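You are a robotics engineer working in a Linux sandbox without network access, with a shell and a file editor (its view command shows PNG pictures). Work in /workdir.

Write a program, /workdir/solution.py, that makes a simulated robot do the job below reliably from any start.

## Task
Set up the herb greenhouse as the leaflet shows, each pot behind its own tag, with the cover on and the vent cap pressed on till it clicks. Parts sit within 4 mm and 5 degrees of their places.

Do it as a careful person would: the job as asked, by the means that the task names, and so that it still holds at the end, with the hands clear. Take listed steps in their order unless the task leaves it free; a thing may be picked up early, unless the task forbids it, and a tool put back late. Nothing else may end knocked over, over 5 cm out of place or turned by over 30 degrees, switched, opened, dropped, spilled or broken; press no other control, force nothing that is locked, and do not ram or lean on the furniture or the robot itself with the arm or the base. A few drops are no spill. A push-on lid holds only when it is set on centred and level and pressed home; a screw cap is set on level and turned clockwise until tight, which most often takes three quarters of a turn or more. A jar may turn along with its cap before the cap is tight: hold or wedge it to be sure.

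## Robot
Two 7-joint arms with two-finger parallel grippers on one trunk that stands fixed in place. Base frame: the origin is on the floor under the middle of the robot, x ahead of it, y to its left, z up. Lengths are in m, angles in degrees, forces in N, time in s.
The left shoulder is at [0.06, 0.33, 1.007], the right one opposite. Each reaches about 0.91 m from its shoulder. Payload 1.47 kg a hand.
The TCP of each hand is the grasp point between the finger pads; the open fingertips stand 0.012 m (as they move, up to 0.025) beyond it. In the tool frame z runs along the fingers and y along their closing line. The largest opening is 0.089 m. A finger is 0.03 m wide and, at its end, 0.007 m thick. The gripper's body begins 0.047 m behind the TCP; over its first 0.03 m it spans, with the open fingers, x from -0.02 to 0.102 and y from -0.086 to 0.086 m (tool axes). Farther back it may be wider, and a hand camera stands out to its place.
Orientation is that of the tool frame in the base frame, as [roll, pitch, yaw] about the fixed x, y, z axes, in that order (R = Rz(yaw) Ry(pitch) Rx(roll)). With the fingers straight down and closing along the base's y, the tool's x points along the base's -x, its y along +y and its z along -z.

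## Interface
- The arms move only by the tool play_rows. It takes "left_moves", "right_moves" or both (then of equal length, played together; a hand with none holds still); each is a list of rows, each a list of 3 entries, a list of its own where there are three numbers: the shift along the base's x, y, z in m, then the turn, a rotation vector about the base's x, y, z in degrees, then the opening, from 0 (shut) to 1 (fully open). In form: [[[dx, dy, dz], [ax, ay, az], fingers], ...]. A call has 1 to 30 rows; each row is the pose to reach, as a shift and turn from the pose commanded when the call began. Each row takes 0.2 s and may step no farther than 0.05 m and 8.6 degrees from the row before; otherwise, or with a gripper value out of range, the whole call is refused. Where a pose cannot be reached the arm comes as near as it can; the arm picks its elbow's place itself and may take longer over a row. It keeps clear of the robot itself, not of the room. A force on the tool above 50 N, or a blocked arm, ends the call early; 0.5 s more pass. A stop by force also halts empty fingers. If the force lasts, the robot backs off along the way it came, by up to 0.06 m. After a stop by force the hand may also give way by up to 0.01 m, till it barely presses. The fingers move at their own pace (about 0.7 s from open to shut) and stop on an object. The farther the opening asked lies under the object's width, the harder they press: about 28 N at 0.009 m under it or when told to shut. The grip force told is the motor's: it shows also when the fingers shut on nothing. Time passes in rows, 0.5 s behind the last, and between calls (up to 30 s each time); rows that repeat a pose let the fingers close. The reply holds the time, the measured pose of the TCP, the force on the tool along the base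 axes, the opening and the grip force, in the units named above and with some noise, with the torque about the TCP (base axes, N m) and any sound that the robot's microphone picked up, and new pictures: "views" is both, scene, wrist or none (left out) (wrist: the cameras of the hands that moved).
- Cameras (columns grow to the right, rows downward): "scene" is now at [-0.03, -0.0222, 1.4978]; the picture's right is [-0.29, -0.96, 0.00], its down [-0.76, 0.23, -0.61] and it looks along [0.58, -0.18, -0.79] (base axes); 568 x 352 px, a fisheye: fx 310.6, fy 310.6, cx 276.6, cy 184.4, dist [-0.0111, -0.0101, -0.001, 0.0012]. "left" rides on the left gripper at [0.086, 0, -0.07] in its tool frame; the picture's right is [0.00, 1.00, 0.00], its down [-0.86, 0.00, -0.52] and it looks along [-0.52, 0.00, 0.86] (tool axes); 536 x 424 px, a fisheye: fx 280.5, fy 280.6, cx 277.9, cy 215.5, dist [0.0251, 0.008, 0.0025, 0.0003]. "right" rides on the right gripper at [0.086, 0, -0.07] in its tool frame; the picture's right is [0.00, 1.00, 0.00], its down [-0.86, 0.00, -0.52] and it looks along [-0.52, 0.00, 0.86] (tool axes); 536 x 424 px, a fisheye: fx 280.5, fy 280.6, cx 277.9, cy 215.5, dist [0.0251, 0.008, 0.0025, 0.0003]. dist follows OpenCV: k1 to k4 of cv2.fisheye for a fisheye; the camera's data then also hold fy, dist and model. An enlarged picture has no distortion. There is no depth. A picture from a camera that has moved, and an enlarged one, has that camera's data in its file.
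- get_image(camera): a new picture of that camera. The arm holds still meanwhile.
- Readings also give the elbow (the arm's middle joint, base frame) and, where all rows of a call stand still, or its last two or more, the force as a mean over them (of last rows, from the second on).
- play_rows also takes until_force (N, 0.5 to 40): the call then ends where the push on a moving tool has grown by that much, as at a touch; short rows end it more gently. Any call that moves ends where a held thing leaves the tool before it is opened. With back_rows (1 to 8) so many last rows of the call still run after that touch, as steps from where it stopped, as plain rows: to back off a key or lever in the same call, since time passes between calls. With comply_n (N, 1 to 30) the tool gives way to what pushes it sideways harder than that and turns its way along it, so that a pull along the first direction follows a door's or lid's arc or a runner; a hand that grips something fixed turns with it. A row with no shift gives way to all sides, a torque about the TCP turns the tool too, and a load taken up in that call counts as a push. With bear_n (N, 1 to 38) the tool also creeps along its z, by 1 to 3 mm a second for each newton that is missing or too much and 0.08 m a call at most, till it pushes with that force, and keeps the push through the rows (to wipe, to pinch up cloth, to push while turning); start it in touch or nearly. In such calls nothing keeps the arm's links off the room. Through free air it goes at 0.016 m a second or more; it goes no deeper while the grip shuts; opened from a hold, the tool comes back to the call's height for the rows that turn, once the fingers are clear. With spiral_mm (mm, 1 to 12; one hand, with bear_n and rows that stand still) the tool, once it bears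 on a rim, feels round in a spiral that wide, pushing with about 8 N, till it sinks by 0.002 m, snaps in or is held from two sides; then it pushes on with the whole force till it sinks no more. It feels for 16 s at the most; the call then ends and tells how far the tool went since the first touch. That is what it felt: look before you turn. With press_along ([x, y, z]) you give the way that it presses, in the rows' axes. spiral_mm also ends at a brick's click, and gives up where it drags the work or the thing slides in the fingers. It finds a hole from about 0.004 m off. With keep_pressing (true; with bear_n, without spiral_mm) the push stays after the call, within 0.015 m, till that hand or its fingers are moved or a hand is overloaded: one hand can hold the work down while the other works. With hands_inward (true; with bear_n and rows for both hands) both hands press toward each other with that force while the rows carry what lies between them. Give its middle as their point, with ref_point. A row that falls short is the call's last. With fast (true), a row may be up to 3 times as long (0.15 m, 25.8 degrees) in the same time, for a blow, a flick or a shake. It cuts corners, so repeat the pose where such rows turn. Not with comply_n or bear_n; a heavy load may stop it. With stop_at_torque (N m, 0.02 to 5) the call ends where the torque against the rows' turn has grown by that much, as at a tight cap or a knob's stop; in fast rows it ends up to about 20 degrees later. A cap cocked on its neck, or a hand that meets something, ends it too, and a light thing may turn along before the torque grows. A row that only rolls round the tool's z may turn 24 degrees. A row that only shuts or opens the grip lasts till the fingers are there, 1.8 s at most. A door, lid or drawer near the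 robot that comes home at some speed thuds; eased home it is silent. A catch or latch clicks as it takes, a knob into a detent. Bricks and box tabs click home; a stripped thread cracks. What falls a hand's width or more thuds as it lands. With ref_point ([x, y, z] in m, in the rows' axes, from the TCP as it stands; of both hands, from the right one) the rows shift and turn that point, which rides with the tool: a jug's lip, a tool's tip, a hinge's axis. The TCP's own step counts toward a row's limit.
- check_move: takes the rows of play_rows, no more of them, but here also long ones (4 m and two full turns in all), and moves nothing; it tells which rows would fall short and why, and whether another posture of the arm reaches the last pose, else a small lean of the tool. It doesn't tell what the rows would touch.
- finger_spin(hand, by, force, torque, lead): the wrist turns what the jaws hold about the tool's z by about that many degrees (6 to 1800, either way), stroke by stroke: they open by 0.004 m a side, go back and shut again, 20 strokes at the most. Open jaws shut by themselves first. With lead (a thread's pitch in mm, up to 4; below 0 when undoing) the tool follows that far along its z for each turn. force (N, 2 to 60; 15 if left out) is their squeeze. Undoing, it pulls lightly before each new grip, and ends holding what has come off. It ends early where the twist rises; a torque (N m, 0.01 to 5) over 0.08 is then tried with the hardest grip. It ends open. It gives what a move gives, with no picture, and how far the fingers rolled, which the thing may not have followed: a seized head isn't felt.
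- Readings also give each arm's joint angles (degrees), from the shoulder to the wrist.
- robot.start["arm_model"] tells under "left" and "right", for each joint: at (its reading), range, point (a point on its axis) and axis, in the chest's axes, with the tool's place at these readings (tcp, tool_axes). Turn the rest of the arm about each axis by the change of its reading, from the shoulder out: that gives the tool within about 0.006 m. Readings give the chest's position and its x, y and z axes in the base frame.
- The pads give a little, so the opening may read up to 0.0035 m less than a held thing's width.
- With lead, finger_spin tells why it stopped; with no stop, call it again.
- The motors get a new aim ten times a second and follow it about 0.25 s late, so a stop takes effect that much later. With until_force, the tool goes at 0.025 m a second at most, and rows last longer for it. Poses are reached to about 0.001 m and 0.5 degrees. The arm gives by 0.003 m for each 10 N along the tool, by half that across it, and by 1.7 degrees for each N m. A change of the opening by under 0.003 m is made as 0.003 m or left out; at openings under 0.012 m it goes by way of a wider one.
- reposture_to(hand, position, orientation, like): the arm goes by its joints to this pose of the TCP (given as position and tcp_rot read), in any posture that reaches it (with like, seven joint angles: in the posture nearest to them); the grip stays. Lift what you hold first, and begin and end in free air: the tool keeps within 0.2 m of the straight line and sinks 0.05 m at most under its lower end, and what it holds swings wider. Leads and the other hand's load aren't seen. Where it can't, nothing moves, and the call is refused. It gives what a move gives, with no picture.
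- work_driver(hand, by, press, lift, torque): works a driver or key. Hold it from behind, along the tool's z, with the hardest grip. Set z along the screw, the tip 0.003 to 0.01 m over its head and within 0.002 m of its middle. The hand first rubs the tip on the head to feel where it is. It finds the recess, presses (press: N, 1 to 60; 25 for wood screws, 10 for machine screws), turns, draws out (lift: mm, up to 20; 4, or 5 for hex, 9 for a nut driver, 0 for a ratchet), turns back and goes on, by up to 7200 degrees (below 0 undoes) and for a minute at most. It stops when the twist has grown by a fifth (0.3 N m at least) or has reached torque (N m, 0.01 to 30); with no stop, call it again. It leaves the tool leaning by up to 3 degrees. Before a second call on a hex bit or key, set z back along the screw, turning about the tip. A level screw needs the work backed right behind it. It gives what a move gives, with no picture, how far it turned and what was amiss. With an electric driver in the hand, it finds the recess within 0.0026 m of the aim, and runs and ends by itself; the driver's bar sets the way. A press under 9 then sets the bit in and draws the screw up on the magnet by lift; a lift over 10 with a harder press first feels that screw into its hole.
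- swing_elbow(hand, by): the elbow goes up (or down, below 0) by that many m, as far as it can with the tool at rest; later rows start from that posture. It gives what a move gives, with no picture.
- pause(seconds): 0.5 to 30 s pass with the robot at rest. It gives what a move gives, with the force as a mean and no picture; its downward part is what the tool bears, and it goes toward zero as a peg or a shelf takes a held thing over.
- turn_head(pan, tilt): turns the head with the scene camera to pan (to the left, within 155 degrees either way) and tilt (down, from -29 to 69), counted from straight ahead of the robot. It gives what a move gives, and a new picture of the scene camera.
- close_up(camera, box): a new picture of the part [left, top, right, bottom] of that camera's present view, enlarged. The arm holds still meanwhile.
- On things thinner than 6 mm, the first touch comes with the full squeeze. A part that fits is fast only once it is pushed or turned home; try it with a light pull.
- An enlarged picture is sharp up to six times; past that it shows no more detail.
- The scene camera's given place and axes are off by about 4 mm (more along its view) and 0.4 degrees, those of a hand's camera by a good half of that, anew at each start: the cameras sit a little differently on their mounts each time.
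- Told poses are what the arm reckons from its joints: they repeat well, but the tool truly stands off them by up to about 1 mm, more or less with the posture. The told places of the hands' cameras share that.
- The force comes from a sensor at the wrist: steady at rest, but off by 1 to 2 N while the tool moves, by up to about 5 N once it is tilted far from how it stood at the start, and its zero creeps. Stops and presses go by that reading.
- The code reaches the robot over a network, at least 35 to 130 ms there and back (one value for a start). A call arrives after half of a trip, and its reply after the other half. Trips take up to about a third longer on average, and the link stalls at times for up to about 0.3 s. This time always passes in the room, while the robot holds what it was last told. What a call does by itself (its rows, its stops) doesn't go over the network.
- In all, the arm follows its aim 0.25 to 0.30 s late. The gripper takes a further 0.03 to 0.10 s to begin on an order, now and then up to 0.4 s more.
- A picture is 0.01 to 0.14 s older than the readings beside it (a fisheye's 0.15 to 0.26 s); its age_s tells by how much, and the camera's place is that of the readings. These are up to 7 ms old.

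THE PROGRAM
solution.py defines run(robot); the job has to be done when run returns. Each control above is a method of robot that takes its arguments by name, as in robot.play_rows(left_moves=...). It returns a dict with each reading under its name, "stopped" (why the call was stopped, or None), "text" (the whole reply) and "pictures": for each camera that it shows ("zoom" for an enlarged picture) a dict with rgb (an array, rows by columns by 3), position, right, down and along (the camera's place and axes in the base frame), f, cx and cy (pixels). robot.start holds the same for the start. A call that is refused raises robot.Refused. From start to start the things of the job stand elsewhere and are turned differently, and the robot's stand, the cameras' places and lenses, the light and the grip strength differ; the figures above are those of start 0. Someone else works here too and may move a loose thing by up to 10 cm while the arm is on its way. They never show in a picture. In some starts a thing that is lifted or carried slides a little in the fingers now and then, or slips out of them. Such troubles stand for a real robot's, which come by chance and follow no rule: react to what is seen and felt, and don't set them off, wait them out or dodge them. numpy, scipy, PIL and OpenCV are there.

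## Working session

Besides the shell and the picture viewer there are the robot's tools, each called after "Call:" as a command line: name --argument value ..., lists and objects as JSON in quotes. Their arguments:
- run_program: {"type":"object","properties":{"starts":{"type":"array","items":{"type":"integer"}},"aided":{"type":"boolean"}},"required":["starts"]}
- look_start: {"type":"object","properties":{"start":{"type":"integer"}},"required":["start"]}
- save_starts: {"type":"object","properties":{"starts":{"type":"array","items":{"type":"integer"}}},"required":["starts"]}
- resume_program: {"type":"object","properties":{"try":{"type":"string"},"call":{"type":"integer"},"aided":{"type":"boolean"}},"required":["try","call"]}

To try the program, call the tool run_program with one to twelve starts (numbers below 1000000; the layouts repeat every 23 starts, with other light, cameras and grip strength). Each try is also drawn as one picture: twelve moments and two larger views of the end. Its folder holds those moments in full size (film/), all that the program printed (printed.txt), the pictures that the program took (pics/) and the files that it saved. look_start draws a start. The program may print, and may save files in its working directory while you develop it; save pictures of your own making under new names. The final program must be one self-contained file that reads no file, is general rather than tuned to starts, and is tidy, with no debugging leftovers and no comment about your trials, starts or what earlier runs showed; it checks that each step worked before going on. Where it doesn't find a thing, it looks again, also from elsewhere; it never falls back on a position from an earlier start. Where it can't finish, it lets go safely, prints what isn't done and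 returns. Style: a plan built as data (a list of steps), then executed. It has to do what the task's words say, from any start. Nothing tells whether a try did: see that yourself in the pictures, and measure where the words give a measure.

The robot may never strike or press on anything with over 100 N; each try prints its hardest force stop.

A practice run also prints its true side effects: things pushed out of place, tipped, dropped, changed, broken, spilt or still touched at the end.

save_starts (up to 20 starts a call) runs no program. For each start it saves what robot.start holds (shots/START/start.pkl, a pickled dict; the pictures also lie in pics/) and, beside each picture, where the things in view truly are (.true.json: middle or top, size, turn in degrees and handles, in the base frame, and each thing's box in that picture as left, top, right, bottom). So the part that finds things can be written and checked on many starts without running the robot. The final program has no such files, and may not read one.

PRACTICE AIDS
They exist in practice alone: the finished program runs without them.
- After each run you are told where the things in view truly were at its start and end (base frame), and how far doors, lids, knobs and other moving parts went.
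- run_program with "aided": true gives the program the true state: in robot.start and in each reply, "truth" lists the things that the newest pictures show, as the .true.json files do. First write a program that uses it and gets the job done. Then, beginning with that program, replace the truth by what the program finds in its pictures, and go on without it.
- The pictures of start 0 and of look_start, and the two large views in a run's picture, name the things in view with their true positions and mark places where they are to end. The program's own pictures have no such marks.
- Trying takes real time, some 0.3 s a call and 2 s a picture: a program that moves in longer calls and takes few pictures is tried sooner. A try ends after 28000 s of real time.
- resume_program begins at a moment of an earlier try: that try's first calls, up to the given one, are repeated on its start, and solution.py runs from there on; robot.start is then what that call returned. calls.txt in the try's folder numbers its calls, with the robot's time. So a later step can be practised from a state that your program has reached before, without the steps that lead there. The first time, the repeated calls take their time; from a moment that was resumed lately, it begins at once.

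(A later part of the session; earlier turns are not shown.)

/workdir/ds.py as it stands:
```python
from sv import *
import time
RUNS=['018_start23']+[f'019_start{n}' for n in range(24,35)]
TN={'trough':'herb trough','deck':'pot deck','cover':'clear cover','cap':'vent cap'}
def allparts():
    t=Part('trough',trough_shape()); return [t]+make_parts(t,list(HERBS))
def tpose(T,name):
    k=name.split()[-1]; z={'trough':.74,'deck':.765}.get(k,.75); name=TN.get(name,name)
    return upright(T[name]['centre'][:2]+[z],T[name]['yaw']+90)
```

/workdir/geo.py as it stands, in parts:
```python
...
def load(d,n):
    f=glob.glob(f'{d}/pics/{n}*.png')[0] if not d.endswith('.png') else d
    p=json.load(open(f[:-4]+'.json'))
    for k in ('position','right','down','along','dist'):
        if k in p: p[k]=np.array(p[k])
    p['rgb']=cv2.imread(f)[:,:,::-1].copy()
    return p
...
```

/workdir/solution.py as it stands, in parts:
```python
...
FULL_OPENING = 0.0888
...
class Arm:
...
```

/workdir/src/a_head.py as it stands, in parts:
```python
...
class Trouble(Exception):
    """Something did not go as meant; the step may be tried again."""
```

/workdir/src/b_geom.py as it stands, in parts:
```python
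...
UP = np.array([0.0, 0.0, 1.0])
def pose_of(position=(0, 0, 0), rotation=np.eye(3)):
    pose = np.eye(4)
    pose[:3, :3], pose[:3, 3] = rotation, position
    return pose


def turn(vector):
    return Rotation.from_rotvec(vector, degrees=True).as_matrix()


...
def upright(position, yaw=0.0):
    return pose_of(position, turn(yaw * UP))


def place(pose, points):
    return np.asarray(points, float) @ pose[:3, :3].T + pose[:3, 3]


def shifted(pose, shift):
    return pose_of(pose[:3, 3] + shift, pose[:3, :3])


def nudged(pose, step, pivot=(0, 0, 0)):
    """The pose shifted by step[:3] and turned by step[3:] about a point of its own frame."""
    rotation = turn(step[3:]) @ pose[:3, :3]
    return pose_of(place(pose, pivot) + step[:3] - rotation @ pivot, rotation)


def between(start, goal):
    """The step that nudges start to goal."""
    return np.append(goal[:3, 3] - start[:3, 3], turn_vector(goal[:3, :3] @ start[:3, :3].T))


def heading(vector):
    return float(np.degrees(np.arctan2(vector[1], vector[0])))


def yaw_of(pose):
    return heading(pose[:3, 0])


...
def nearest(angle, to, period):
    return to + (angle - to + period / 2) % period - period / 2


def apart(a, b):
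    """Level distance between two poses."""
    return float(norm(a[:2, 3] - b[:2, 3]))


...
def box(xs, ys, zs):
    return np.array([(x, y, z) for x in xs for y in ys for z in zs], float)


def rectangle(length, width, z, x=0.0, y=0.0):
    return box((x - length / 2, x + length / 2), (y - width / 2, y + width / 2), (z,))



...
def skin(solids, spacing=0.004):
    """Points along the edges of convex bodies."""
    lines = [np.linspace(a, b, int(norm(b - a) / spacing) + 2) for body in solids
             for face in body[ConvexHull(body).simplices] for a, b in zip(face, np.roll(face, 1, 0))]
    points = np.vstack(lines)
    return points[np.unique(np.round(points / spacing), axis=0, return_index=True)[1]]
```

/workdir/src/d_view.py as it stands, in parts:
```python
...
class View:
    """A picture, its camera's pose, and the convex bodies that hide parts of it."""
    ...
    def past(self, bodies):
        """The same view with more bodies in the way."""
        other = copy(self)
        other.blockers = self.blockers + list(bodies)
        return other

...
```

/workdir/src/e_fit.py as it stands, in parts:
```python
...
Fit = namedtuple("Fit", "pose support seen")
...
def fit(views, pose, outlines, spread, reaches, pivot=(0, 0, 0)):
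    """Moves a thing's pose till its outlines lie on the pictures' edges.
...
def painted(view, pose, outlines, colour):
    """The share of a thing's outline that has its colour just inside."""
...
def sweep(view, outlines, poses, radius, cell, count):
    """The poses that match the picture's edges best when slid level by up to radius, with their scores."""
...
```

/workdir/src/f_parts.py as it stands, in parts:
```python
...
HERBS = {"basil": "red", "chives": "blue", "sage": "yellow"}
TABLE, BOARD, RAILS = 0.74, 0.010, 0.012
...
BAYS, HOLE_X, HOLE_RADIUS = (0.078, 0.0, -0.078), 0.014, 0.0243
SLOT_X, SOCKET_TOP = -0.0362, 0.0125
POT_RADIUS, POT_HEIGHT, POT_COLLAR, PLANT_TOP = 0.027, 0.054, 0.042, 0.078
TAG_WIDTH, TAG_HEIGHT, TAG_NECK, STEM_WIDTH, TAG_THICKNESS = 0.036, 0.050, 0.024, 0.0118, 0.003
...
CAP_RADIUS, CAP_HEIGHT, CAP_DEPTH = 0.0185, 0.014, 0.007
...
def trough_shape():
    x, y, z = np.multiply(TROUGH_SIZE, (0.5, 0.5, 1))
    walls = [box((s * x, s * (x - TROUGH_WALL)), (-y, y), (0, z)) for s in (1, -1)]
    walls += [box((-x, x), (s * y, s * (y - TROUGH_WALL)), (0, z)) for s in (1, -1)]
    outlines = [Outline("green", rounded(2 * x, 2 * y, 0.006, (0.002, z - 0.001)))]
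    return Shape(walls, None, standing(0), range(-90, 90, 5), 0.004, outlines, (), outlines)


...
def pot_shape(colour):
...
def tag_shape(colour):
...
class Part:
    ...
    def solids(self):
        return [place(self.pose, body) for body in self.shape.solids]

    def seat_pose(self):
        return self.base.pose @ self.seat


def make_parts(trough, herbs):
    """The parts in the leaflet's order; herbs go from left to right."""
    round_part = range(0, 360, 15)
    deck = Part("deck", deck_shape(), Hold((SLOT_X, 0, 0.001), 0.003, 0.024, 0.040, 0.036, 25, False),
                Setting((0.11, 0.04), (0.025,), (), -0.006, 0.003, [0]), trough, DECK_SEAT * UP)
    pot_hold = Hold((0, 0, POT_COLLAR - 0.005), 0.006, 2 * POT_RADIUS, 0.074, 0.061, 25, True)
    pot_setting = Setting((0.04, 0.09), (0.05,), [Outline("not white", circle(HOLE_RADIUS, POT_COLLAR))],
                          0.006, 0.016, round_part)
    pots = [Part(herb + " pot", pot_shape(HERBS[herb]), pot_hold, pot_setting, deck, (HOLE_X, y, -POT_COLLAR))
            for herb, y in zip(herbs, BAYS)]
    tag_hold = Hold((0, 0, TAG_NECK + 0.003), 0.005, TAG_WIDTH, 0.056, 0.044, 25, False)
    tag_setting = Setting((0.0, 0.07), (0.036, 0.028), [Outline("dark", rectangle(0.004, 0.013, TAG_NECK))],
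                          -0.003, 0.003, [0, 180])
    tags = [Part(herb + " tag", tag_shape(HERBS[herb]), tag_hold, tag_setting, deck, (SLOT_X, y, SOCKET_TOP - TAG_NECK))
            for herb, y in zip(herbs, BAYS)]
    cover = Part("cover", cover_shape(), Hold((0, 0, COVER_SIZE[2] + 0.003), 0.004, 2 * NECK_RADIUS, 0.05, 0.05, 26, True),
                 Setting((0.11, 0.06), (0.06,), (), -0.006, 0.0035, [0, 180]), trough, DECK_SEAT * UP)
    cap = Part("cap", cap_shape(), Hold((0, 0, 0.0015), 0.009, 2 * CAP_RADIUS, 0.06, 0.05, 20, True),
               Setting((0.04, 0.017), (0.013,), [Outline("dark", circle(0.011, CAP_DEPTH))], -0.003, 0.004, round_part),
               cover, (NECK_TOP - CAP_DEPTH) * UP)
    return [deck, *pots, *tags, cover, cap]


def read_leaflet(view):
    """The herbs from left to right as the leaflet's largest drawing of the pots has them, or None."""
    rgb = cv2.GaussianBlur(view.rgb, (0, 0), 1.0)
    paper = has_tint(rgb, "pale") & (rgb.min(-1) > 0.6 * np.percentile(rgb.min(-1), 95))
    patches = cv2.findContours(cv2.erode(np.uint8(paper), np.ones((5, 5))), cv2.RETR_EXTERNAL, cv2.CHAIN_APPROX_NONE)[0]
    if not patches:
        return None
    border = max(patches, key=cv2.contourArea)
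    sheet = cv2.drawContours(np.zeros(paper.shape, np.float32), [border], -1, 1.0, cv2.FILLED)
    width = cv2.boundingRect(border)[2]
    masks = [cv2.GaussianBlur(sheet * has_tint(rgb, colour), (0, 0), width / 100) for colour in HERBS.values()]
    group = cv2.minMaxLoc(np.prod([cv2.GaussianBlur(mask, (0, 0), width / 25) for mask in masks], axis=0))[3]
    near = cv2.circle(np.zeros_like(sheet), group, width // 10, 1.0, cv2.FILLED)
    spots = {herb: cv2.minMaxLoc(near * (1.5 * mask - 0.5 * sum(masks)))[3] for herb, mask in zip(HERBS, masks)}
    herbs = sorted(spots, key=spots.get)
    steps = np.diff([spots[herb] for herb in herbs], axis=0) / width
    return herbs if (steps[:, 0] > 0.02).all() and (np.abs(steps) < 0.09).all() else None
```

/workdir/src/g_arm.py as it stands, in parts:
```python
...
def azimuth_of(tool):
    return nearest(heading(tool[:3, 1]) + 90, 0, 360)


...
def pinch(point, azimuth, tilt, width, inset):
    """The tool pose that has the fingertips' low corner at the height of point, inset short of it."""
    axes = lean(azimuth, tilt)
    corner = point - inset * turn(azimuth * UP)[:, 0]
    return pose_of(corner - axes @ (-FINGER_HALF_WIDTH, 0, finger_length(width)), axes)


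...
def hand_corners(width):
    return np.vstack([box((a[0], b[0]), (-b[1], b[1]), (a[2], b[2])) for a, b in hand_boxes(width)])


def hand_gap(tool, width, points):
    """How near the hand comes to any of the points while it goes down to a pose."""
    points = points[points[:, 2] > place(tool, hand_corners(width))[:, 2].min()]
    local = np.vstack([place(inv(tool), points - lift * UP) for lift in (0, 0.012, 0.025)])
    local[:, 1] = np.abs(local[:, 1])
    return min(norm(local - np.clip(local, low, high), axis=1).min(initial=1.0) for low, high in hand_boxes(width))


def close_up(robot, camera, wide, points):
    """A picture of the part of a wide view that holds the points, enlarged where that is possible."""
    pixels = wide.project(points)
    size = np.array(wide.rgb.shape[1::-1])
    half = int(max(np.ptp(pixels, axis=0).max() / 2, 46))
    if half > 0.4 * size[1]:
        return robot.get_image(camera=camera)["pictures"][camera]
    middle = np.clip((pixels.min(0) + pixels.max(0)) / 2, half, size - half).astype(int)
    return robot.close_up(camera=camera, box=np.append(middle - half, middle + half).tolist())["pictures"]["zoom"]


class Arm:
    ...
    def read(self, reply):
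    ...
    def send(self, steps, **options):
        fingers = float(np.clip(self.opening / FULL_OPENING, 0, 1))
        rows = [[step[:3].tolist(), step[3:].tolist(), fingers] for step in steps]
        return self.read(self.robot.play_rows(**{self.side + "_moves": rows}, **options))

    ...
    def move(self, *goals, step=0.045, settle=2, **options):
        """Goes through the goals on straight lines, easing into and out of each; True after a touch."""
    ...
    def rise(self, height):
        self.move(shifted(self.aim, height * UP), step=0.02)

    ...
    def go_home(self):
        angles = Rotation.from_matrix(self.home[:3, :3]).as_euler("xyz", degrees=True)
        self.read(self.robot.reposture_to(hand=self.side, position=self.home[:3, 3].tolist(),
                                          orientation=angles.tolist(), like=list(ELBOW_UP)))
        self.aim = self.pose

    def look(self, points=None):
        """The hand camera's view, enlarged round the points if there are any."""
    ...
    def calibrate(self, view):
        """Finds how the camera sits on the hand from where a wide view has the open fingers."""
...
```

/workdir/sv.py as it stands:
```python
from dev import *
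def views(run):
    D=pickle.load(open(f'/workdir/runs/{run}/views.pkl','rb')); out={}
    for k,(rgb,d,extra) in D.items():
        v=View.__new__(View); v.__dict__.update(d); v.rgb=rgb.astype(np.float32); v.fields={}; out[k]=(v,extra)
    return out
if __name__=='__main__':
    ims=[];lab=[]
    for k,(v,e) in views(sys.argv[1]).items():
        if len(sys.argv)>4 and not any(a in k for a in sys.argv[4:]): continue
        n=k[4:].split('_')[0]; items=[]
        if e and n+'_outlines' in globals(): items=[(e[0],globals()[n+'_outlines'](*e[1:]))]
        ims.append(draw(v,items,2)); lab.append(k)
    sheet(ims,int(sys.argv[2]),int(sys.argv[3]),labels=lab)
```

```bash
cd /workdir; python3 - <<'E'
s=open('src/f_parts.py').read()
s=s.replace('''def make_parts(trough, herbs):
    """The parts in the leaflet's order; herbs go from left to right."""
    round_part = range(0, 360, 15)
''','''def make_parts():
    """All parts by name. The bay of each pot and tag is filled in from the leaflet."""
    round_part = range(0, 360, 15)
    trough = Part("trough", trough_shape())
''')
s=s.replace('''Part(herb + " pot", pot_shape(HERBS[herb]), pot_hold, pot_setting, deck, (HOLE_X, y, -POT_COLLAR))
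            for herb, y in zip(herbs, BAYS)]''','''Part(herb + " pot", pot_shape(colour), pot_hold, pot_setting, deck, (HOLE_X, 0, -POT_COLLAR))
            for herb, colour in HERBS.items()]''')
s=s.replace('''Part(herb + " tag", tag_shape(HERBS[herb]), tag_hold, tag_setting, deck, (SLOT_X, y, SOCKET_TOP - TAG_NECK))
            for herb, y in zip(herbs, BAYS)]''','''Part(herb + " tag", tag_shape(colour), tag_hold, tag_setting, deck, (SLOT_X, 0, SOCKET_TOP - TAG_NECK))
            for herb, colour in HERBS.items()]''')
s=s.replace("    return [deck, *pots, *tags, cover, cap]","    return {part.name: part for part in (trough, deck, *pots, *tags, cover, cap)}")
s=s.replace('''    def seat_pose(self):''','''    def middle(self):
        return place(self.pose, (self.skin.min(0) + self.skin.max(0)) / 2)

    def radius(self):
        return norm(np.ptp(self.skin, axis=0)) / 2

    def spread(self, shift, tilt, yaw):
        """How far off each coordinate of its pose may be; a round part has no yaw to find."""
        return [shift] * 3 + [tilt, tilt, yaw if len(self.shape.yaws) > 1 else 0]

    def seat_pose(self):''')
open('src/f_parts.py','w').write(s)
s=open('ds.py').read().replace("t=Part('trough',trough_shape()); return [t]+make_parts(t,list(HERBS))","return list(make_parts().values())"); open('ds.py','w').write(s)
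E
cat > src/h_job.py <<'E'


# ---------------------------------------------------------------- finding the parts

GOOD_FIT, SURE_FIT = 0.55, 0.85
COARSE, FINE = (0.006, 0.003, 0.0015), (0.004, 0.002, 0.001, 0.0005)
HEAD_POSES = ((0, 44), (12, 50), (-12, 38))
SURVEY_AT, SURVEY_RADIUS = [(0.69, y, TABLE) for y in (0.45, 0.15, -0.15, -0.45)], 0.22
# From where a hand's camera looks for a part: how much farther off than usual, and from which side.
VANTAGES = ((1.0, 0), (1.4, 40), (1.4, -40))


def merit(found, enough=0.6):
    return found.support * min(1.0, found.seen / enough)


class Workbench:
    """What is known of the parts, and the means to look for them."""

    def __init__(self, robot):
        self.robot = robot
        self.arms = [Arm(robot, "left"), Arm(robot, "right")]
        self.parts = make_parts()
        self.trough = self.parts["trough"]
        self.table = TABLE
        self.head_turns = 0

    def others(self, part):
        return [other for other in self.parts.values() if other is not part and other.pose is not None]

    def obstacles(self, part=None):
        return np.vstack([place(other.pose, other.skin) for other in self.others(part)])

    def use(self, arm):
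        """Parks the other arm, or both."""
        for idle in self.arms:
            if idle is not arm and norm(between(idle.aim, idle.home)[:3]) > 0.01:
                if any(part.pose is not None for part in self.parts.values()):
                    self.travel(idle, idle.home)
                idle.go_home()

    def travel(self, arm, goal):
        """Takes the hand and its load up, across over all that is in the way, and down to the goal."""
        start, way = arm.aim, (goal - arm.aim)[:2, 3]
        body = hand_corners(arm.width)
        if arm.load:
            body = np.vstack([body, place(arm.held, arm.load.skin)])
        radius = max(0.1, arm.load.radius() + 0.05 if arm.load else 0)
        points = self.obstacles(arm.load)
        along = np.clip((points[:, :2] - start[:2, 3]) @ way / max(way @ way, 1e-9), 0, 1)
        near = norm(points[:, :2] - start[:2, 3] - along[:, None] * way, axis=1) < radius
        floor = points[near, 2].max(initial=self.table + BOARD + TAG_NECK) + 0.12 * radius
        legs = [shifted(end, max(0, floor - place(end, body)[:, 2].min()) * UP) for end in (start, goal)]
        swing = azimuth_of(goal) - azimuth_of(start)
        if abs(swing) > 120:
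            legs.insert(1, nudged(legs[0], np.append((legs[1] - legs[0])[:3, 3], swing * UP) / 2))
        legs = [leg for leg in legs if leg[2, 3] > start[2, 3] + 1e-4 or apart(leg, start) > 1e-4]
        legs = [leg for leg in legs if not np.allclose(leg, goal)]
        arm.move(*legs, goal, step=0.03 if arm.load else 0.045, settle=3)

    def vantage(self, arm, part, farther=1.0, side=0):
        """The easiest pose from which a hand's camera looks at a part."""
        point = part.middle()
        azimuth = heading(point - arm.shoulder) + side
        distance = farther * (0.2 + 0.45 * part.radius())
        poses = [pose_of(point - axes @ (distance * arm.mount[:3, 2] + arm.mount[:3, 3]), axes)
                 for axes in (lean(azimuth, tilt) for tilt in (15, 20, 25, 30, 35, 40, 45))]
        return min(poses, key=arm.strain)

    def hover(self, arm, part, farther=1.0, side=0):
        self.use(arm)
        arm.opening = FULL_OPENING
        self.travel(arm, self.vantage(arm, part, farther, side))
        view = arm.look()
        if arm.mount_support < 0.93:
            arm.calibrate(view)
        return view

    def search(self, view, part, middle, radius, height_spread=0.005):
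        """The pose and merit of the best likeness of a part within radius of middle."""
        shape = part.shape
        view = view.past(body for other in self.others(part) if shape.colour and other.shape.colour == shape.colour
                         for body in other.solids())
        spread = np.multiply(part.spread(0.005, 0, 5), (1, 1, height_spread / 0.005, 1, 1, 1))
        best = (None, 0.0)
        for rest in shape.rests:
            poses = [upright((*middle[:2], self.table), yaw) @ rest for yaw in shape.yaws]
            for _, pose in sweep(view, shape.loose, poses, radius, shape.cell, 6):
                found = fit([view], pose, shape.loose, spread, COARSE)
                score = merit(found)
                if shape.colour:
                    score *= min(1.0, 0.4 + 1.5 * painted(view, found.pose, shape.loose, shape.colour))
                if score > best[1]:
                    best = (found.pose, score)
        return best

    def look_round(self):
        """The head camera's view with the arms out of the way, from a new head pose each time."""
        self.use(None)
        pan, tilt = HEAD_POSES[self.head_turns % len(HEAD_POSES)]
        self.head_turns += 1
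        return View(self.robot.turn_head(pan=pan, tilt=tilt)["pictures"]["scene"])

    def survey(self, *parts):
        """Finds parts roughly, anywhere on the table, with the head's camera."""
        wide, square = self.look_round(), rectangle(2 * SURVEY_RADIUS, 2 * SURVEY_RADIUS, 0.03)
        views = [View(close_up(self.robot, "scene", wide, square + middle)) for middle in SURVEY_AT]
        for part in parts:
            pose, score = max((self.search(view, part, middle, SURVEY_RADIUS, 0) for view, middle in zip(views, SURVEY_AT)),
                              key=lambda find: find[1])
            if score > 0.7 * GOOD_FIT:
                self.note(part, pose)

    def note(self, part, pose):
        """Takes down where a part is; all that sits in the trough goes with it."""
        if part is self.trough:
            pose = upright(pose[:3, 3], nearest(yaw_of(pose), 0, 180))
            self.table = pose[2, 3]
        if part.placed and part.pose is not None:
            for other in self.others(part):
                if other.placed:
                    other.pose = pose @ inv(part.pose) @ other.pose
        part.pose = pose

    def find(self, arm, part):
        """Finds a part with a hand's camera: where it was, from other sides, then all over the table."""
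        for anew in (False, True):
            if anew:
                self.survey(part)
            for farther, side in VANTAGES:
                view = self.hover(arm, part, farther, side)
                pose, score = self.search(view, part, part.pose[:3, 3], 0.12 * farther)
                if score > GOOD_FIT:
                    self.note(part, pose)
                    return view
        raise Trouble(f"the {part.name} is nowhere to be seen")


# ---------------------------------------------------------------- handling the parts

Grip = namedtuple("Grip", "cost arm azimuth tilt spin")
TILTS = (10, 15, 20, 25, 30, 35, 40)
SETTING_OFFSETS = ((0, 0), (0, 0), (1, 0), (-1, 0), (0, 1), (0, -1), (2, 0), (-2, 0))
PRESS_LIMIT = 44


def grip_pose(part, azimuth, tilt):
    hold = part.hold
    return pinch(place(part.pose, hold.point), azimuth + yaw_of(part.pose), tilt, hold.width, hold.inset)


class Job(Workbench):
    def __init__(self, robot):
        super().__init__(robot)
        self.worker = None
        self.origin = None
        self.clicked = False

    def choose_grip(self, arm, part):
        """The easiest way for an arm to take a part where it is and to set it on its seat."""
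        hold, points = part.hold, self.obstacles(part)

        def cost(tool, opening):
            strain = max(arm.strain(tool), arm.strain(shifted(tool, 0.08 * UP)))
            if strain > 2:
                return strain
            gap = hand_gap(tool, opening, points[norm(points - tool[:3, 3], axis=1) < 0.18])
            return strain + (max(0, 1 - gap / 0.008) ** 2 if gap else 3)

        picks = [(cost(grip_pose(part, azimuth, tilt), hold.opening) + ((tilt - hold.tilt) / 20) ** 2, azimuth, tilt)
                 for azimuth in range(0, 360, 15 if hold.round else 180) for tilt in TILTS]
        best = Grip(np.inf, arm, 0, 0, 0)
        for first, azimuth, tilt in sorted(picks):
            if first > best.cost:
                break
            start = grip_pose(part, azimuth, tilt)
            for spin in part.setting.spins:
                end = part.seat_pose() @ upright(max(0, part.setting.sink) * UP, spin) @ inv(part.pose) @ start
                total = first + cost(end, hold.release) + ((azimuth_of(end) - azimuth_of(start)) / 300) ** 2
                best = min(best, Grip(total, arm, azimuth, tilt, spin), key=lambda grip: grip.cost)
        return best

    def take(self, part, grip, first_view):
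        arm, hold = grip.arm, part.hold
        arm.opening = hold.opening
        self.travel(arm, shifted(grip_pose(part, grip.azimuth, grip.tilt), 0.05 * UP))
        view = arm.look(place(part.pose, 1.4 * (part.skin - part.skin.mean(0)) + part.skin.mean(0)))
        found = fit([first_view, view], part.pose, part.shape.loose, part.spread(0.004, 1, 4), COARSE + FINE[2:],
                    hold.point)
        if merit(fit([view], found.pose, part.shape.loose, part.spread(0.0002, 0, 0), (0.001,)), 0.3) < GOOD_FIT:
            raise Trouble(f"the {part.name} is no longer where it was")
        part.pose = found.pose
        goal = grip_pose(part, grip.azimuth, grip.tilt)
        arm.move(shifted(goal, 0.045 * UP), settle=0)
        if arm.move(goal, step=0.006, until_force=3):
            if arm.pose[2, 3] > goal[2, 3] + 0.004:
                raise Trouble(f"the fingers met something over the {part.name}")
            arm.rise(0.001)
        arm.grip(0)
        if abs(arm.width - hold.width + 0.001) > 0.004:
            arm.grip(hold.opening)
            raise Trouble(f"the fingers did not close on the {part.name}")
        arm.load, arm.held, self.origin = part, inv(arm.pose) @ part.pose, part.pose
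        arm.held[1, 3] -= place(arm.held, hold.point)[1]
        arm.rise(0.03)

    def sight_load(self, arm, view):
        """Finds how the load sits in the fingers now."""
        part = arm.load
        slides = [np.zeros(6)] + [s * step for step in np.diag([0.004] * 3 + [6] * 3) for s in (1, -1)]
        best = Fit(part.pose, 0.0, 0.0)
        for slide in slides:
            found = fit([view], nudged(part.pose, slide, part.hold.point), part.shape.held,
                        part.spread(0.002, 2, 3), FINE, part.hold.point)
            best = max(best, found, key=lambda one: one.support - 0.05 * slide.any() * (one is found))
            if best.support > SURE_FIT:
                break
        if merit(best, 0.25) < GOOD_FIT:
            raise Trouble(f"the {part.name} does not sit in the fingers as it should")
        arm.held, part.pose = inv(arm.pose) @ best.pose, best.pose

    def sight_trough(self, view):
        trough = self.trough
        found = fit([view], trough.pose, trough.shape.loose, (0.002, 0.002, 0, 0, 0, 1), COARSE)
        if merit(found, 0.2) < GOOD_FIT or apart(found.pose, trough.pose) > 0.003:
            pose, score = self.search(view, trough, trough.pose[:3, 3], 0.12, 0)
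            if score < 0.5 * GOOD_FIT:
                raise Trouble("the trough is no longer where it was")
            self.note(trough, pose)

    def sight_seat(self, view, part):
        seat = part.seat_pose()
        found = fit([view], seat, part.setting.mark, (0.002, 0.002, 0, 0, 0, 0), FINE)
        if found.seen > 0.5 and found.support > 0.7:
            self.note(part.base, shifted(part.base.pose, (found.pose - seat)[:3, 3]))

    def deliver(self, part, grip):
        arm, setting = grip.arm, part.setting

        def tool(height, shift=(0, 0, 0)):
            return shifted(part.seat_pose() @ upright(height * UP, grip.spin) @ inv(arm.held), shift)

        nearer, higher = setting.standoff
        self.travel(arm, tool(higher, -nearer * turn(azimuth_of(tool(0)) * UP)[:, 0]))
        view = arm.look()
        self.sight_load(arm, view)
        self.sight_trough(view.past(part.solids()))
        self.sight_seat(view.past(part.solids()), part)
        arm.move(tool(higher), step=0.03, settle=0)
        for offset in SETTING_OFFSETS:
            shift = part.seat_pose()[:3, :2] @ offset * setting.slack / 5
            for height in setting.heights:
                arm.move(tool(height, shift), step=0.02, settle=3)
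                view = arm.look(np.vstack([place(pose, part.skin) for pose in (part.pose, part.seat_pose())]))
                self.sight_load(arm, view)
                self.sight_seat(view.past(part.solids()), part)
                arm.aim = arm.pose
            goal = tool(setting.sink, shift)
            arm.move(tool(setting.heights[-1] - 0.002, shift), goal, step=0.004, until_force=3)
            if (part.pose - part.seat_pose())[2, 3] < setting.slack:
                return self.let_go(arm)
            arm.rise(max(0.004, (tool(setting.heights[0]) - arm.pose)[2, 3]))
        raise Trouble(f"the {part.name} does not go down on its seat")

    def let_go(self, arm):
        part, arm.load = arm.load, None
        arm.grip(part.hold.release)
        arm.rise(0.05)

    # The steps of the plan, and their checks.

    def find_all(self, *parts):
        self.survey(*(part for part in parts if part.pose is None))

    def check_found(self, *parts):
        for part in parts:
            if part.pose is None:
                raise Trouble(f"the {part.name} is nowhere to be seen")

    def read_leaflet(self, trough):
        behind = box((0.22, 0.3), (-0.3, 0.3), (0, 0.27)) + trough.pose[:3, 3]
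        herbs = herbs_on_leaflet(View(close_up(self.robot, "scene", self.look_round(), behind)))
        if not herbs:
            raise Trouble("the leaflet can't be made out")
        for herb, y in zip(herbs, BAYS):
            for kind in ("pot", "tag"):
                self.parts[f"{herb} {kind}"].seat[1, 3] = y

    def put(self, part):
        part.placed = False
        arm = min((self.choose_grip(arm, part) for arm in self.arms), key=lambda grip: grip.cost).arm
        if arm is not self.worker:
            self.find(arm, self.trough)
        self.worker = arm
        view = self.find(arm, part)
        grip = self.choose_grip(arm, part)
        if grip.cost > 3:
            raise Trouble(f"the hand can't get at the {part.name}")
        self.take(part, grip, view)
        self.deliver(part, grip)

    def check_seated(self, part):
        seat = part.seat_pose()
        view = self.worker.look(place(seat, part.skin))
        found = fit([view], seat, part.shape.seated, part.spread(0.002, 1, 2), FINE, part.hold.point)
        miss = between(seat, found.pose)
        if merit(found, 0.3) < GOOD_FIT or norm(miss[:2]) > 0.0035 or abs(miss[2]) > 0.004 or norm(miss[3:]) > 4:
            raise Trouble(f"the {part.name} does not sit in its place")
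        part.pose, part.placed = upright((*found.pose[:2, 3], seat[2, 3]), yaw_of(found.pose)), True

    def press(self, cap):
        """Presses on the cap's middle with shut fingers, straight down, till it clicks."""
        arm = self.worker
        arm.grip(0)
        poses = [pinch(place(cap.pose, CAP_HEIGHT * UP), azimuth_of(arm.pose), tilt, 0, 0.001) for tilt in (18, 24, 30)]
        top = next((pose for pose in poses if arm.strain(pose) < 0.6), poses[-1])
        arm.move(shifted(top, 0.01 * UP), step=0.02)
        if not arm.move(shifted(top, -0.006 * UP), step=0.004, until_force=3):
            raise Trouble("the fingers did not meet the cap")
        rest, way = arm.force, np.zeros(6)
        while not self.clicked and arm.force[2] - rest[2] < PRESS_LIMIT and way[2] > -0.06:
            step = np.array([*(0.0004 * (arm.force - rest)[:2]), -0.003, 0, 0, 0])
            reply = arm.send([step / 2, step, step])
            self.clicked, way = bool(reply.get("heard")), way + step
            if reply["stopped"]:
                break
        if not reply["stopped"]:
            arm.send([-way * k / 6 for k in (1, 2, 3, 4, 5, 6, 6)])
        arm.aim = arm.pose
        arm.rise(0.05)

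    def check_clicked(self, cap):
        self.check_seated(cap)
        if not self.clicked:
            raise Trouble("the cap has not clicked")

    def recover(self):
        """Sets down what a hand still holds where it came from, and lifts the hand clear."""
        arm = self.worker
        if arm and arm.load:
            goal = self.origin @ inv(arm.held)
            self.travel(arm, shifted(goal, 0.03 * UP))
            arm.move(shifted(goal, -0.003 * UP), step=0.004, until_force=3)
            self.let_go(arm)

    def park(self):
        self.use(None)
E
cat > src/i_plan.py <<'E'


# ---------------------------------------------------------------- the plan

Step = namedtuple("Step", "title action check parts")
POTS, TAGS = ([f"{herb} {kind}" for herb in HERBS] for kind in ("pot", "tag"))
PLAN = [
    Step("find the parts", Job.find_all, Job.check_found, ["trough", "deck", "cover", *POTS, "cap", *TAGS]),
    Step("read the leaflet", Job.read_leaflet, Job.check_found, ["trough"]),
    Step("lay the deck in the trough", Job.put, Job.check_seated, ["deck"]),
    *(Step(f"hang the {pot} in its hole", Job.put, Job.check_seated, [pot]) for pot in POTS),
    *(Step(f"stick the {tag} in its slot", Job.put, Job.check_seated, [tag]) for tag in TAGS),
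    Step("put the cover on", Job.put, Job.check_seated, ["cover"]),
    Step("set the cap on the vent", Job.put, Job.check_seated, ["cap"]),
    Step("press the cap till it clicks", Job.press, Job.check_clicked, ["cap"]),
]
TRIES = 5


def attempt(job, title, *actions):
    """Runs the actions and tells whether all went well."""
    try:
        for action in actions:
            action()
    except (Trouble, job.robot.Refused) as trouble:
        print(f"{title}: {trouble}")
        return False
    return True


def execute(job, step):
    parts = [job.parts[name] for name in step.parts]
    for _ in range(TRIES):
        if attempt(job, step.title, lambda: step.action(job, *parts), lambda: step.check(job, *parts)):
            return True
        attempt(job, "setting down", job.recover)
    return False


def run(robot):
    job = Job(robot)
    undone = list(PLAN)
    while undone and execute(job, undone[0]):
        undone.pop(0)
    attempt(job, "parking", job.park)
    print("Not done: " + "; ".join(step.title for step in undone) if undone else "The greenhouse is set up.")
E
sed -i 's/def read_leaflet(view)/def herbs_on_leaflet(view)/' src/f_parts.py
cat > t.py <<'E'
from ds import *
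class Fake:
    start=pickle.load(open('shots/0/start.pkl','rb'))
order=["trough", "deck", "cover", *POTS, "cap", *TAGS]
res={n:[] for n in order}; res2={n:[] for n in order+['trough L']}
for r in RUNS:
    V=views(r); T=V['000_scene'][1][0]; J=Job(Fake); t0=time.time()
    for n in order:
        P=J.parts[n]; c=[J.search(V[k][0],P,(.69,y),.22,0) for k,y in zip(('001_scenez','002_scenez','003_scenez'),(.32,0,-.32))]
        p,s=max(c,key=lambda a:a[1]); J.note(P,p); tp=tpose(T,n)
        res[n].append(f'{s:.2f}/{max([b for a,b in c if a is not None and apart(a,tp)>.03]+[0]):.2f}'+('' if apart(p,tp)<.025 else '!!'))
    for key,(v,e) in list(V.items())[5:]:
        n=key.split('_')[2]; n={b:a for a,b in TN.items()}.get(n,n); P=J.parts[n]; tp=tpose(T,n)
        p,s=J.search(v,P,P.pose[:3,3],.12); J.note(P,p); d=(p-tp)[:3,3]*1000
        res2[n+' L'*('left_herb' in key)].append(f'{s:.2f}({d[0]:.0f},{d[1]:.0f},{d[2]:.0f}'+(f';{nearest(yaw_of(p)-yaw_of(tp),0,360 if n=="deck" else 180):.0f})' if len(P.shape.yaws)>1 else ')'))
print(time.time()-t0)
for R in(res,res2):
  for n,v in R.items(): print(n,' '.join(v))
E
python3 t.py
```

```text
12.919076442718506
trough 0.96/0.46 0.85/0.60 0.58/0.45 0.48/0.46 0.57/0.50 0.88/0.46 0.63/0.48 0.63/0.54 0.63/0.46 0.84/0.53 0.84/0.43 0.92/0.46
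deck 0.94/0.27 0.95/0.36 0.93/0.26 0.98/0.31 0.94/0.29 0.90/0.22 0.66/0.40 0.91/0.28 0.93/0.27 0.92/0.29 0.88/0.26 0.93/0.28
cover 0.72/0.43 0.41/0.39 0.39/0.34 0.43/0.43!! 0.41/0.39 0.49/0.49!! 0.74/0.35 0.43/0.43!! 0.44/0.40 0.39/0.39!! 0.72/0.46 0.45/0.45!!
basil pot 0.75/0.14 0.73/0.10 0.73/0.16 0.73/0.18 0.70/0.17 0.70/0.12 0.58/0.12 0.66/0.14 0.74/0.10 0.75/0.10 0.74/0.11 0.74/0.11
chives pot 0.88/0.11 0.87/0.10 0.85/0.09 0.87/0.09 0.81/0.10 0.81/0.10 0.84/0.14 0.86/0.09 0.85/0.09 0.91/0.10 0.91/0.09 0.90/0.11
sage pot 0.87/0.15 0.73/0.16 0.81/0.13 0.84/0.13 0.85/0.13 0.74/0.15 0.77/0.14 0.81/0.14 0.90/0.10 0.79/0.14 0.79/0.12 0.72/0.16
cap 0.67/0.35 0.61/0.34 0.76/0.39 0.87/0.35 0.76/0.36 0.60/0.32 0.67/0.32 0.67/0.36 0.73/0.35 0.60/0.32 0.61/0.36 0.60/0.27
basil tag 0.72/0.45 0.80/0.24 0.75/0.39 0.57/0.52 0.72/0.19 0.72/0.29 0.75/0.21 0.72/0.19 0.66/0.18 0.75/0.24 0.63/0.18 0.81/0.30
chives tag 0.76/0.24 0.87/0.23 0.66/0.23 0.68/0.19 0.67/0.24 0.82/0.29 0.63/0.22 0.66/0.23 0.66/0.23 0.79/0.25 0.62/0.21 0.95/0.26
sage tag 1.00/0.31 1.00/0.40 0.95/0.22 0.97/0.23 0.78/0.28 1.00/0.38 0.95/0.28 1.00/0.31 0.84/0.23 1.00/0.31 1.00/0.24 0.97/0.24
trough 0.97(0,-1,-0;-0) 1.00(-0,-1,-1;0) 0.96(-0,-0,0;0) 0.99(-1,0,-0;0) 0.99(-0,-1,-1;0) 0.99(-0,1,-0;0) 0.99(1,-0,0;0) 0.99(-0,-1,-0;-1) 0.99(1,0,0;-0) 1.00(-1,1,-0;0) 0.98(0,1,0;0) 0.99(-0,1,-0;0)
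deck 1.00(-0,-1,0;1) 1.00(-0,-1,0;0) 1.00(-0,-0,0;0) 1.00(-0,0,1;-0) 1.00(-0,-0,0;0) 1.00(0,1,1;0) 0.97(0,-1,2;0) 1.00(-1,-1,0;-0) 1.00(-0,1,1;-0) 1.00(-0,2,1;-0) 1.00(0,1,1;1) 1.00(-0,0,1;-0)
cover 0.82(-1,-1,-0;0) 0.97(0,-1,-1;0) 0.84(-1,-1,-0;-0) 0.05(-42,672,-5;61) 0.87(-1,-0,0;0) 0.50(-16,361,-4;-58) 0.52(-2,-1,-2;-0) 0.09(25,486,-6;86) 0.85(-0,0,0;-0) 0.36(16,426,-1;-84) 0.88(-0,-0,1;1) 0.30(39,361,4;81)
basil pot 1.00(-1,0,-2) 1.00(0,0,-1) 0.99(-1,1,-2) 1.00(0,1,-1) 1.00(-0,1,-2) 0.98(-1,0,-2) 1.00(-0,0,-1) 0.92(-1,0,-1) 1.00(-0,0,-1) 1.00(-1,0,-3) 1.00(0,1,-1) 1.00(-0,1,-2)
chives pot 1.00(-1,-0,-3) 1.00(0,0,-1) 1.00(-1,1,-3) 1.00(0,1,-2) 1.00(-0,1,-2) 1.00(-1,0,-2) 1.00(-1,0,-2) 1.00(-1,0,-3) 1.00(-1,0,-2) 1.00(-0,0,-3) 1.00(-0,1,-2) 1.00(-1,0,-3)
sage pot 0.75(-1,0,2) 0.85(-0,1,1) 0.79(-1,1,1) 0.82(1,1,1) 0.78(0,1,2) 0.83(-0,0,1) 0.99(-1,1,-0) 0.76(-0,-0,1) 0.79(-0,0,2) 0.79(0,1,1) 0.89(0,1,1) 0.79(0,0,1)
cap 1.00(-1,0,-4) 1.00(0,1,-2) 1.00(-1,1,-4) 1.00(1,1,-3) 1.00(0,-0,-3) 1.00(-0,-0,-3) 1.00(-0,0,-2) 1.00(-1,-0,-4) 1.00(0,0,-2) 1.00(-1,0,-3) 1.00(0,1,-3) 1.00(-0,0,-4)
basil tag 0.89(-1,-0,-4;-0) 0.97(-0,1,-3;0) 0.78(-1,1,-2;0) 0.94(-0,1,-4;0) 0.97(-0,1,-4;-0) 0.89(-1,-0,-3;1) 0.97(-1,0,-4;-0) 0.94(-0,0,-3;0) 0.92(-0,0,-3;0) 0.97(-1,0,-3;0) 0.89(-0,1,-3;1) 0.89(-0,0,-3;1)
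chives tag 0.58(-1,-1,-1;-0) 0.61(-0,0,-2;0) 0.78(-1,1,-3;1) 0.67(0,1,-2;0) 0.64(1,1,-3;-1) 0.83(-1,0,-5;0) 0.67(-0,-0,-2;0) 0.56(-1,-0,-1;-0) 0.75(-1,0,-4;1) 0.81(-1,0,-4;1) 0.81(-1,1,-4;0) 0.58(0,-1,-2;0)
sage tag 0.75(-1,-0,-4;0) 0.83(-1,-0,-2;-1) 0.86(-2,1,-3;-0) 0.75(-0,1,-2;0) 0.75(-0,-0,-2;-1) 0.83(-1,0,-3;1) 0.78(-1,-0,-3;-0) 0.75(-1,-0,-2;0) 0.81(-1,-0,-1;-0) 0.86(-1,-0,-2;1) 0.84(-0,0,-1;0) 0.75(-1,0,-3;0)
trough L 0.97(-1,0,-0;-0) 1.00(-0,0,0;0) 0.99(-0,1,0;1) 0.99(0,1,0;0) 1.00(1,-0,-0;0) 0.99(-0,0,-1;0) 1.00(0,0,0;1) 0.96(-0,1,1;-1) 0.99(0,-0,0;-0) 0.97(-0,-0,-0;-0) 0.97(1,1,0;-0) 0.99(-0,1,0;0)
```

```bash
cd /workdir; python3 - <<'E'
s=open('src/h_job.py').read()
s=s.replace("def search(self, view, part, middle, radius, height_spread=0.005):","def search(self, view, part, middle, radius):")
s=s.replace('''        spread = np.multiply(part.spread(0.005, 0, 5), (1, 1, height_spread / 0.005, 1, 1, 1))
''','''        reaches = np.multiply(shape.cell, (3, 2, 1, 0.8))
''').replace("fit([view], pose, shape.loose, spread, COARSE)","fit([view], pose, shape.loose, part.spread(0.005, 0, 5), reaches)")
s=s.replace("SURVEY_RADIUS, 0) for","SURVEY_RADIUS) for").replace("0.12, 0)","0.12)")
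s=s.replace('''            if score > 0.7 * GOOD_FIT:
                self.note(part, pose)''','''            if score > 0.7 * GOOD_FIT:
                self.note(part, shifted(pose, (self.table - pose[2, 3]) * UP) if part is self.trough else pose)''')
open('src/h_job.py','w').write(s)
E
sed -i 's/,\.22,0)/,.22)/' t.py; cp t.py tsurvey.py; python3 t.py | cut -c1-230
```

```text
13.454956531524658
trough 1.00/0.60 1.00/0.65 0.99/0.51 1.00/0.56 0.61/0.54 0.93/0.47!! 0.61/0.60 1.00/0.61 1.00/0.61 1.00/0.67 0.99/0.58 0.95/0.62
deck 0.95/0.34 0.96/0.27 0.94/0.29 0.98/0.39 0.94/0.33 0.94/0.23 0.83/0.34 0.91/0.38 0.95/0.34 0.96/0.31 0.94/0.33 0.96/0.29
cover 0.92/0.58 0.91/0.49 0.81/0.52 0.90/0.50 0.52/0.52!! 0.47/0.46 0.68/0.53 0.87/0.55 0.84/0.35 0.89/0.50 0.86/0.40 0.90/0.52
basil pot 0.74/0.21 0.71/0.10 0.69/0.17 0.70/0.16 0.68/0.12 0.60/0.60!! 0.66/0.13 0.69/0.16 0.76/0.11 0.73/0.10 0.74/0.12 0.74/0.11
chives pot 0.89/0.10 0.90/0.10 0.88/0.10 0.89/0.10 0.85/0.15 0.72/0.72!! 0.88/0.13 0.88/0.10 0.89/0.10 0.91/0.09 0.90/0.09 0.90/0.11
sage pot 0.90/0.15 0.73/0.15 0.81/0.12 0.79/0.13 0.77/0.15 0.51/0.51!! 0.57/0.14 0.79/0.15 0.90/0.10 0.83/0.14 0.81/0.11 0.76/0.18
cap 0.67/0.35 0.61/0.28 0.69/0.34 0.66/0.34 0.59/0.32 0.57/0.57!! 0.59/0.34 0.62/0.31 0.67/0.35 0.60/0.32 0.61/0.35 0.60/0.27
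basil tag 0.75/0.45 0.78/0.25 0.78/0.48 0.77/0.48 0.80/0.38 0.85/0.85!! 0.77/0.22 0.75/0.20 0.66/0.19 0.72/0.26 0.61/0.18 0.78/0.28
chives tag 0.79/0.21 0.95/0.24 0.68/0.25 0.76/0.18 0.97/0.26 0.86/0.86!! 0.81/0.24 0.79/0.22 0.66/0.23 0.74/0.25 0.61/0.20 0.92/0.26
sage tag 1.00/0.31 1.00/0.40 1.00/0.22 1.00/0.33 0.81/0.28 0.97/0.97!! 1.00/0.29 0.92/0.38 0.95/0.26 1.00/0.30 1.00/0.28 0.97/0.25
trough 1.00(0,-1,-0;-0) 1.00(-0,-1,-1;0) 0.99(-0,-0,-0;0) 1.00(-1,0,-0;0) 1.00(-0,-1,-1;0) 1.00(-0,1,-1;0) 0.83(-6,18,-34;0) 1.00(-0,-1,-0;-1) 1.00(1,0,0;-0) 1.00(-1,1,-0;0) 0.99(-0,1,0;0) 0.99(-0,1,-0;0)
deck 1.00(-0,-1,0;1) 1.00(-0,-1,-0;0) 1.00(-0,-0,0;0) 1.00(-0,0,0;-0) 1.00(-0,-0,0;0) 1.00(0,1,1;0) 1.00(-0,-1,1;0) 1.00(-2,-1,0;-0) 1.00(-0,1,1;-0) 1.00(-0,2,1;-0) 1.00(0,1,1;1) 1.00(-0,0,1;-0)
cover 0.89(-1,-1,-0;0) 0.99(0,-1,-1;0) 0.88(-1,-1,-1;-0) 0.62(-1,0,-2;-0) 0.31(16,359,4;-84) 0.93(-0,0,0;-0) 0.28(1,110,-44;0) 0.97(-1,-1,-0;-1) 0.88(-0,0,0;-0) 0.89(-1,1,0;-0) 0.92(-0,-0,1;1) 0.66(-1,-0,-2;-1)
basil pot 1.00(-1,0,-2) 1.00(0,0,-1) 0.99(-1,1,-2) 1.00(0,1,-1) 1.00(-0,1,-1) 0.98(-1,0,-2) 1.00(-0,0,-1) 0.92(-1,0,-1) 1.00(-0,0,-1) 1.00(-1,0,-3) 1.00(0,1,-1) 1.00(-0,1,-2)
chives pot 1.00(-1,-0,-3) 1.00(0,0,-1) 1.00(-1,1,-2) 1.00(0,1,-2) 1.00(-0,1,-2) 1.00(-1,0,-2) 1.00(-1,0,-2) 1.00(-1,0,-3) 1.00(-1,0,-1) 1.00(-0,0,-3) 1.00(-0,1,-2) 1.00(-1,0,-3)
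sage pot 0.75(-1,0,2) 0.87(-0,1,1) 0.78(-1,1,1) 0.81(1,1,1) 0.78(0,1,2) 0.84(-0,0,1) 0.98(-1,1,-1) 0.75(-0,-0,1) 0.79(-0,0,2) 0.77(0,1,1) 0.90(0,1,1) 0.79(0,0,1)
cap 1.00(-1,0,-4) 1.00(0,1,-2) 1.00(-1,1,-4) 1.00(1,1,-3) 1.00(0,-0,-3) 1.00(-0,-0,-3) 1.00(-0,0,-2) 1.00(-1,-0,-4) 1.00(0,0,-2) 1.00(-1,0,-3) 1.00(0,1,-3) 1.00(-0,0,-4)
basil tag 0.92(-1,-0,-4;-0) 0.97(-0,1,-3;0) 0.81(-1,1,-2;0) 0.94(-0,1,-4;0) 0.97(-0,1,-4;-1) 0.89(-1,0,-3;1) 0.97(-1,0,-4;-0) 0.94(-0,0,-3;0) 0.92(-1,0,-4;0) 0.94(-1,1,-3;0) 0.89(-0,1,-3;1) 0.89(-0,0,-4;1)
chives tag 0.58(-1,-0,-2;-0) 0.64(-0,1,-3;-0) 0.75(-1,1,-3;1) 0.64(0,1,-2;0) 0.64(1,1,-3;-1) 0.83(-1,0,-5;1) 0.69(-1,-0,-3;0) 0.58(-1,-0,-2;-0) 0.72(-1,0,-4;1) 0.81(-1,0,-5;1) 0.83(-1,0,-4;0) 0.61(0,-0,-3;0)
sage tag 0.75(-1,-0,-4;0) 0.83(-1,-0,-3;-1) 0.86(-2,1,-3;-0) 0.75(-0,1,-2;0) 0.72(0,-0,-2;-1) 0.81(-1,0,-3;1) 0.81(-1,-0,-3;-0) 0.75(-1,-0,-3;0) 0.79(-1,-0,-2;-0) 0.86(-1,-0,-2;1) 0.82(-0,0,-1;0) 0.78(-1,0,-3;0)
trough L 1.00(-1,0,-0;-0) 1.00(-0,0,0;0) 1.00(-0,1,0;1) 1.00(0,1,0;0) 1.00(1,-0,-0;0) 1.00(-0,0,-1;0) 1.00(0,0,-0;0) 0.99(-0,1,1;-1) 0.99(0,-0,0;-0) 1.00(-0,-0,-0;-0) 1.00(1,1,0;-0) 1.00(-0,1,-0;0)
```

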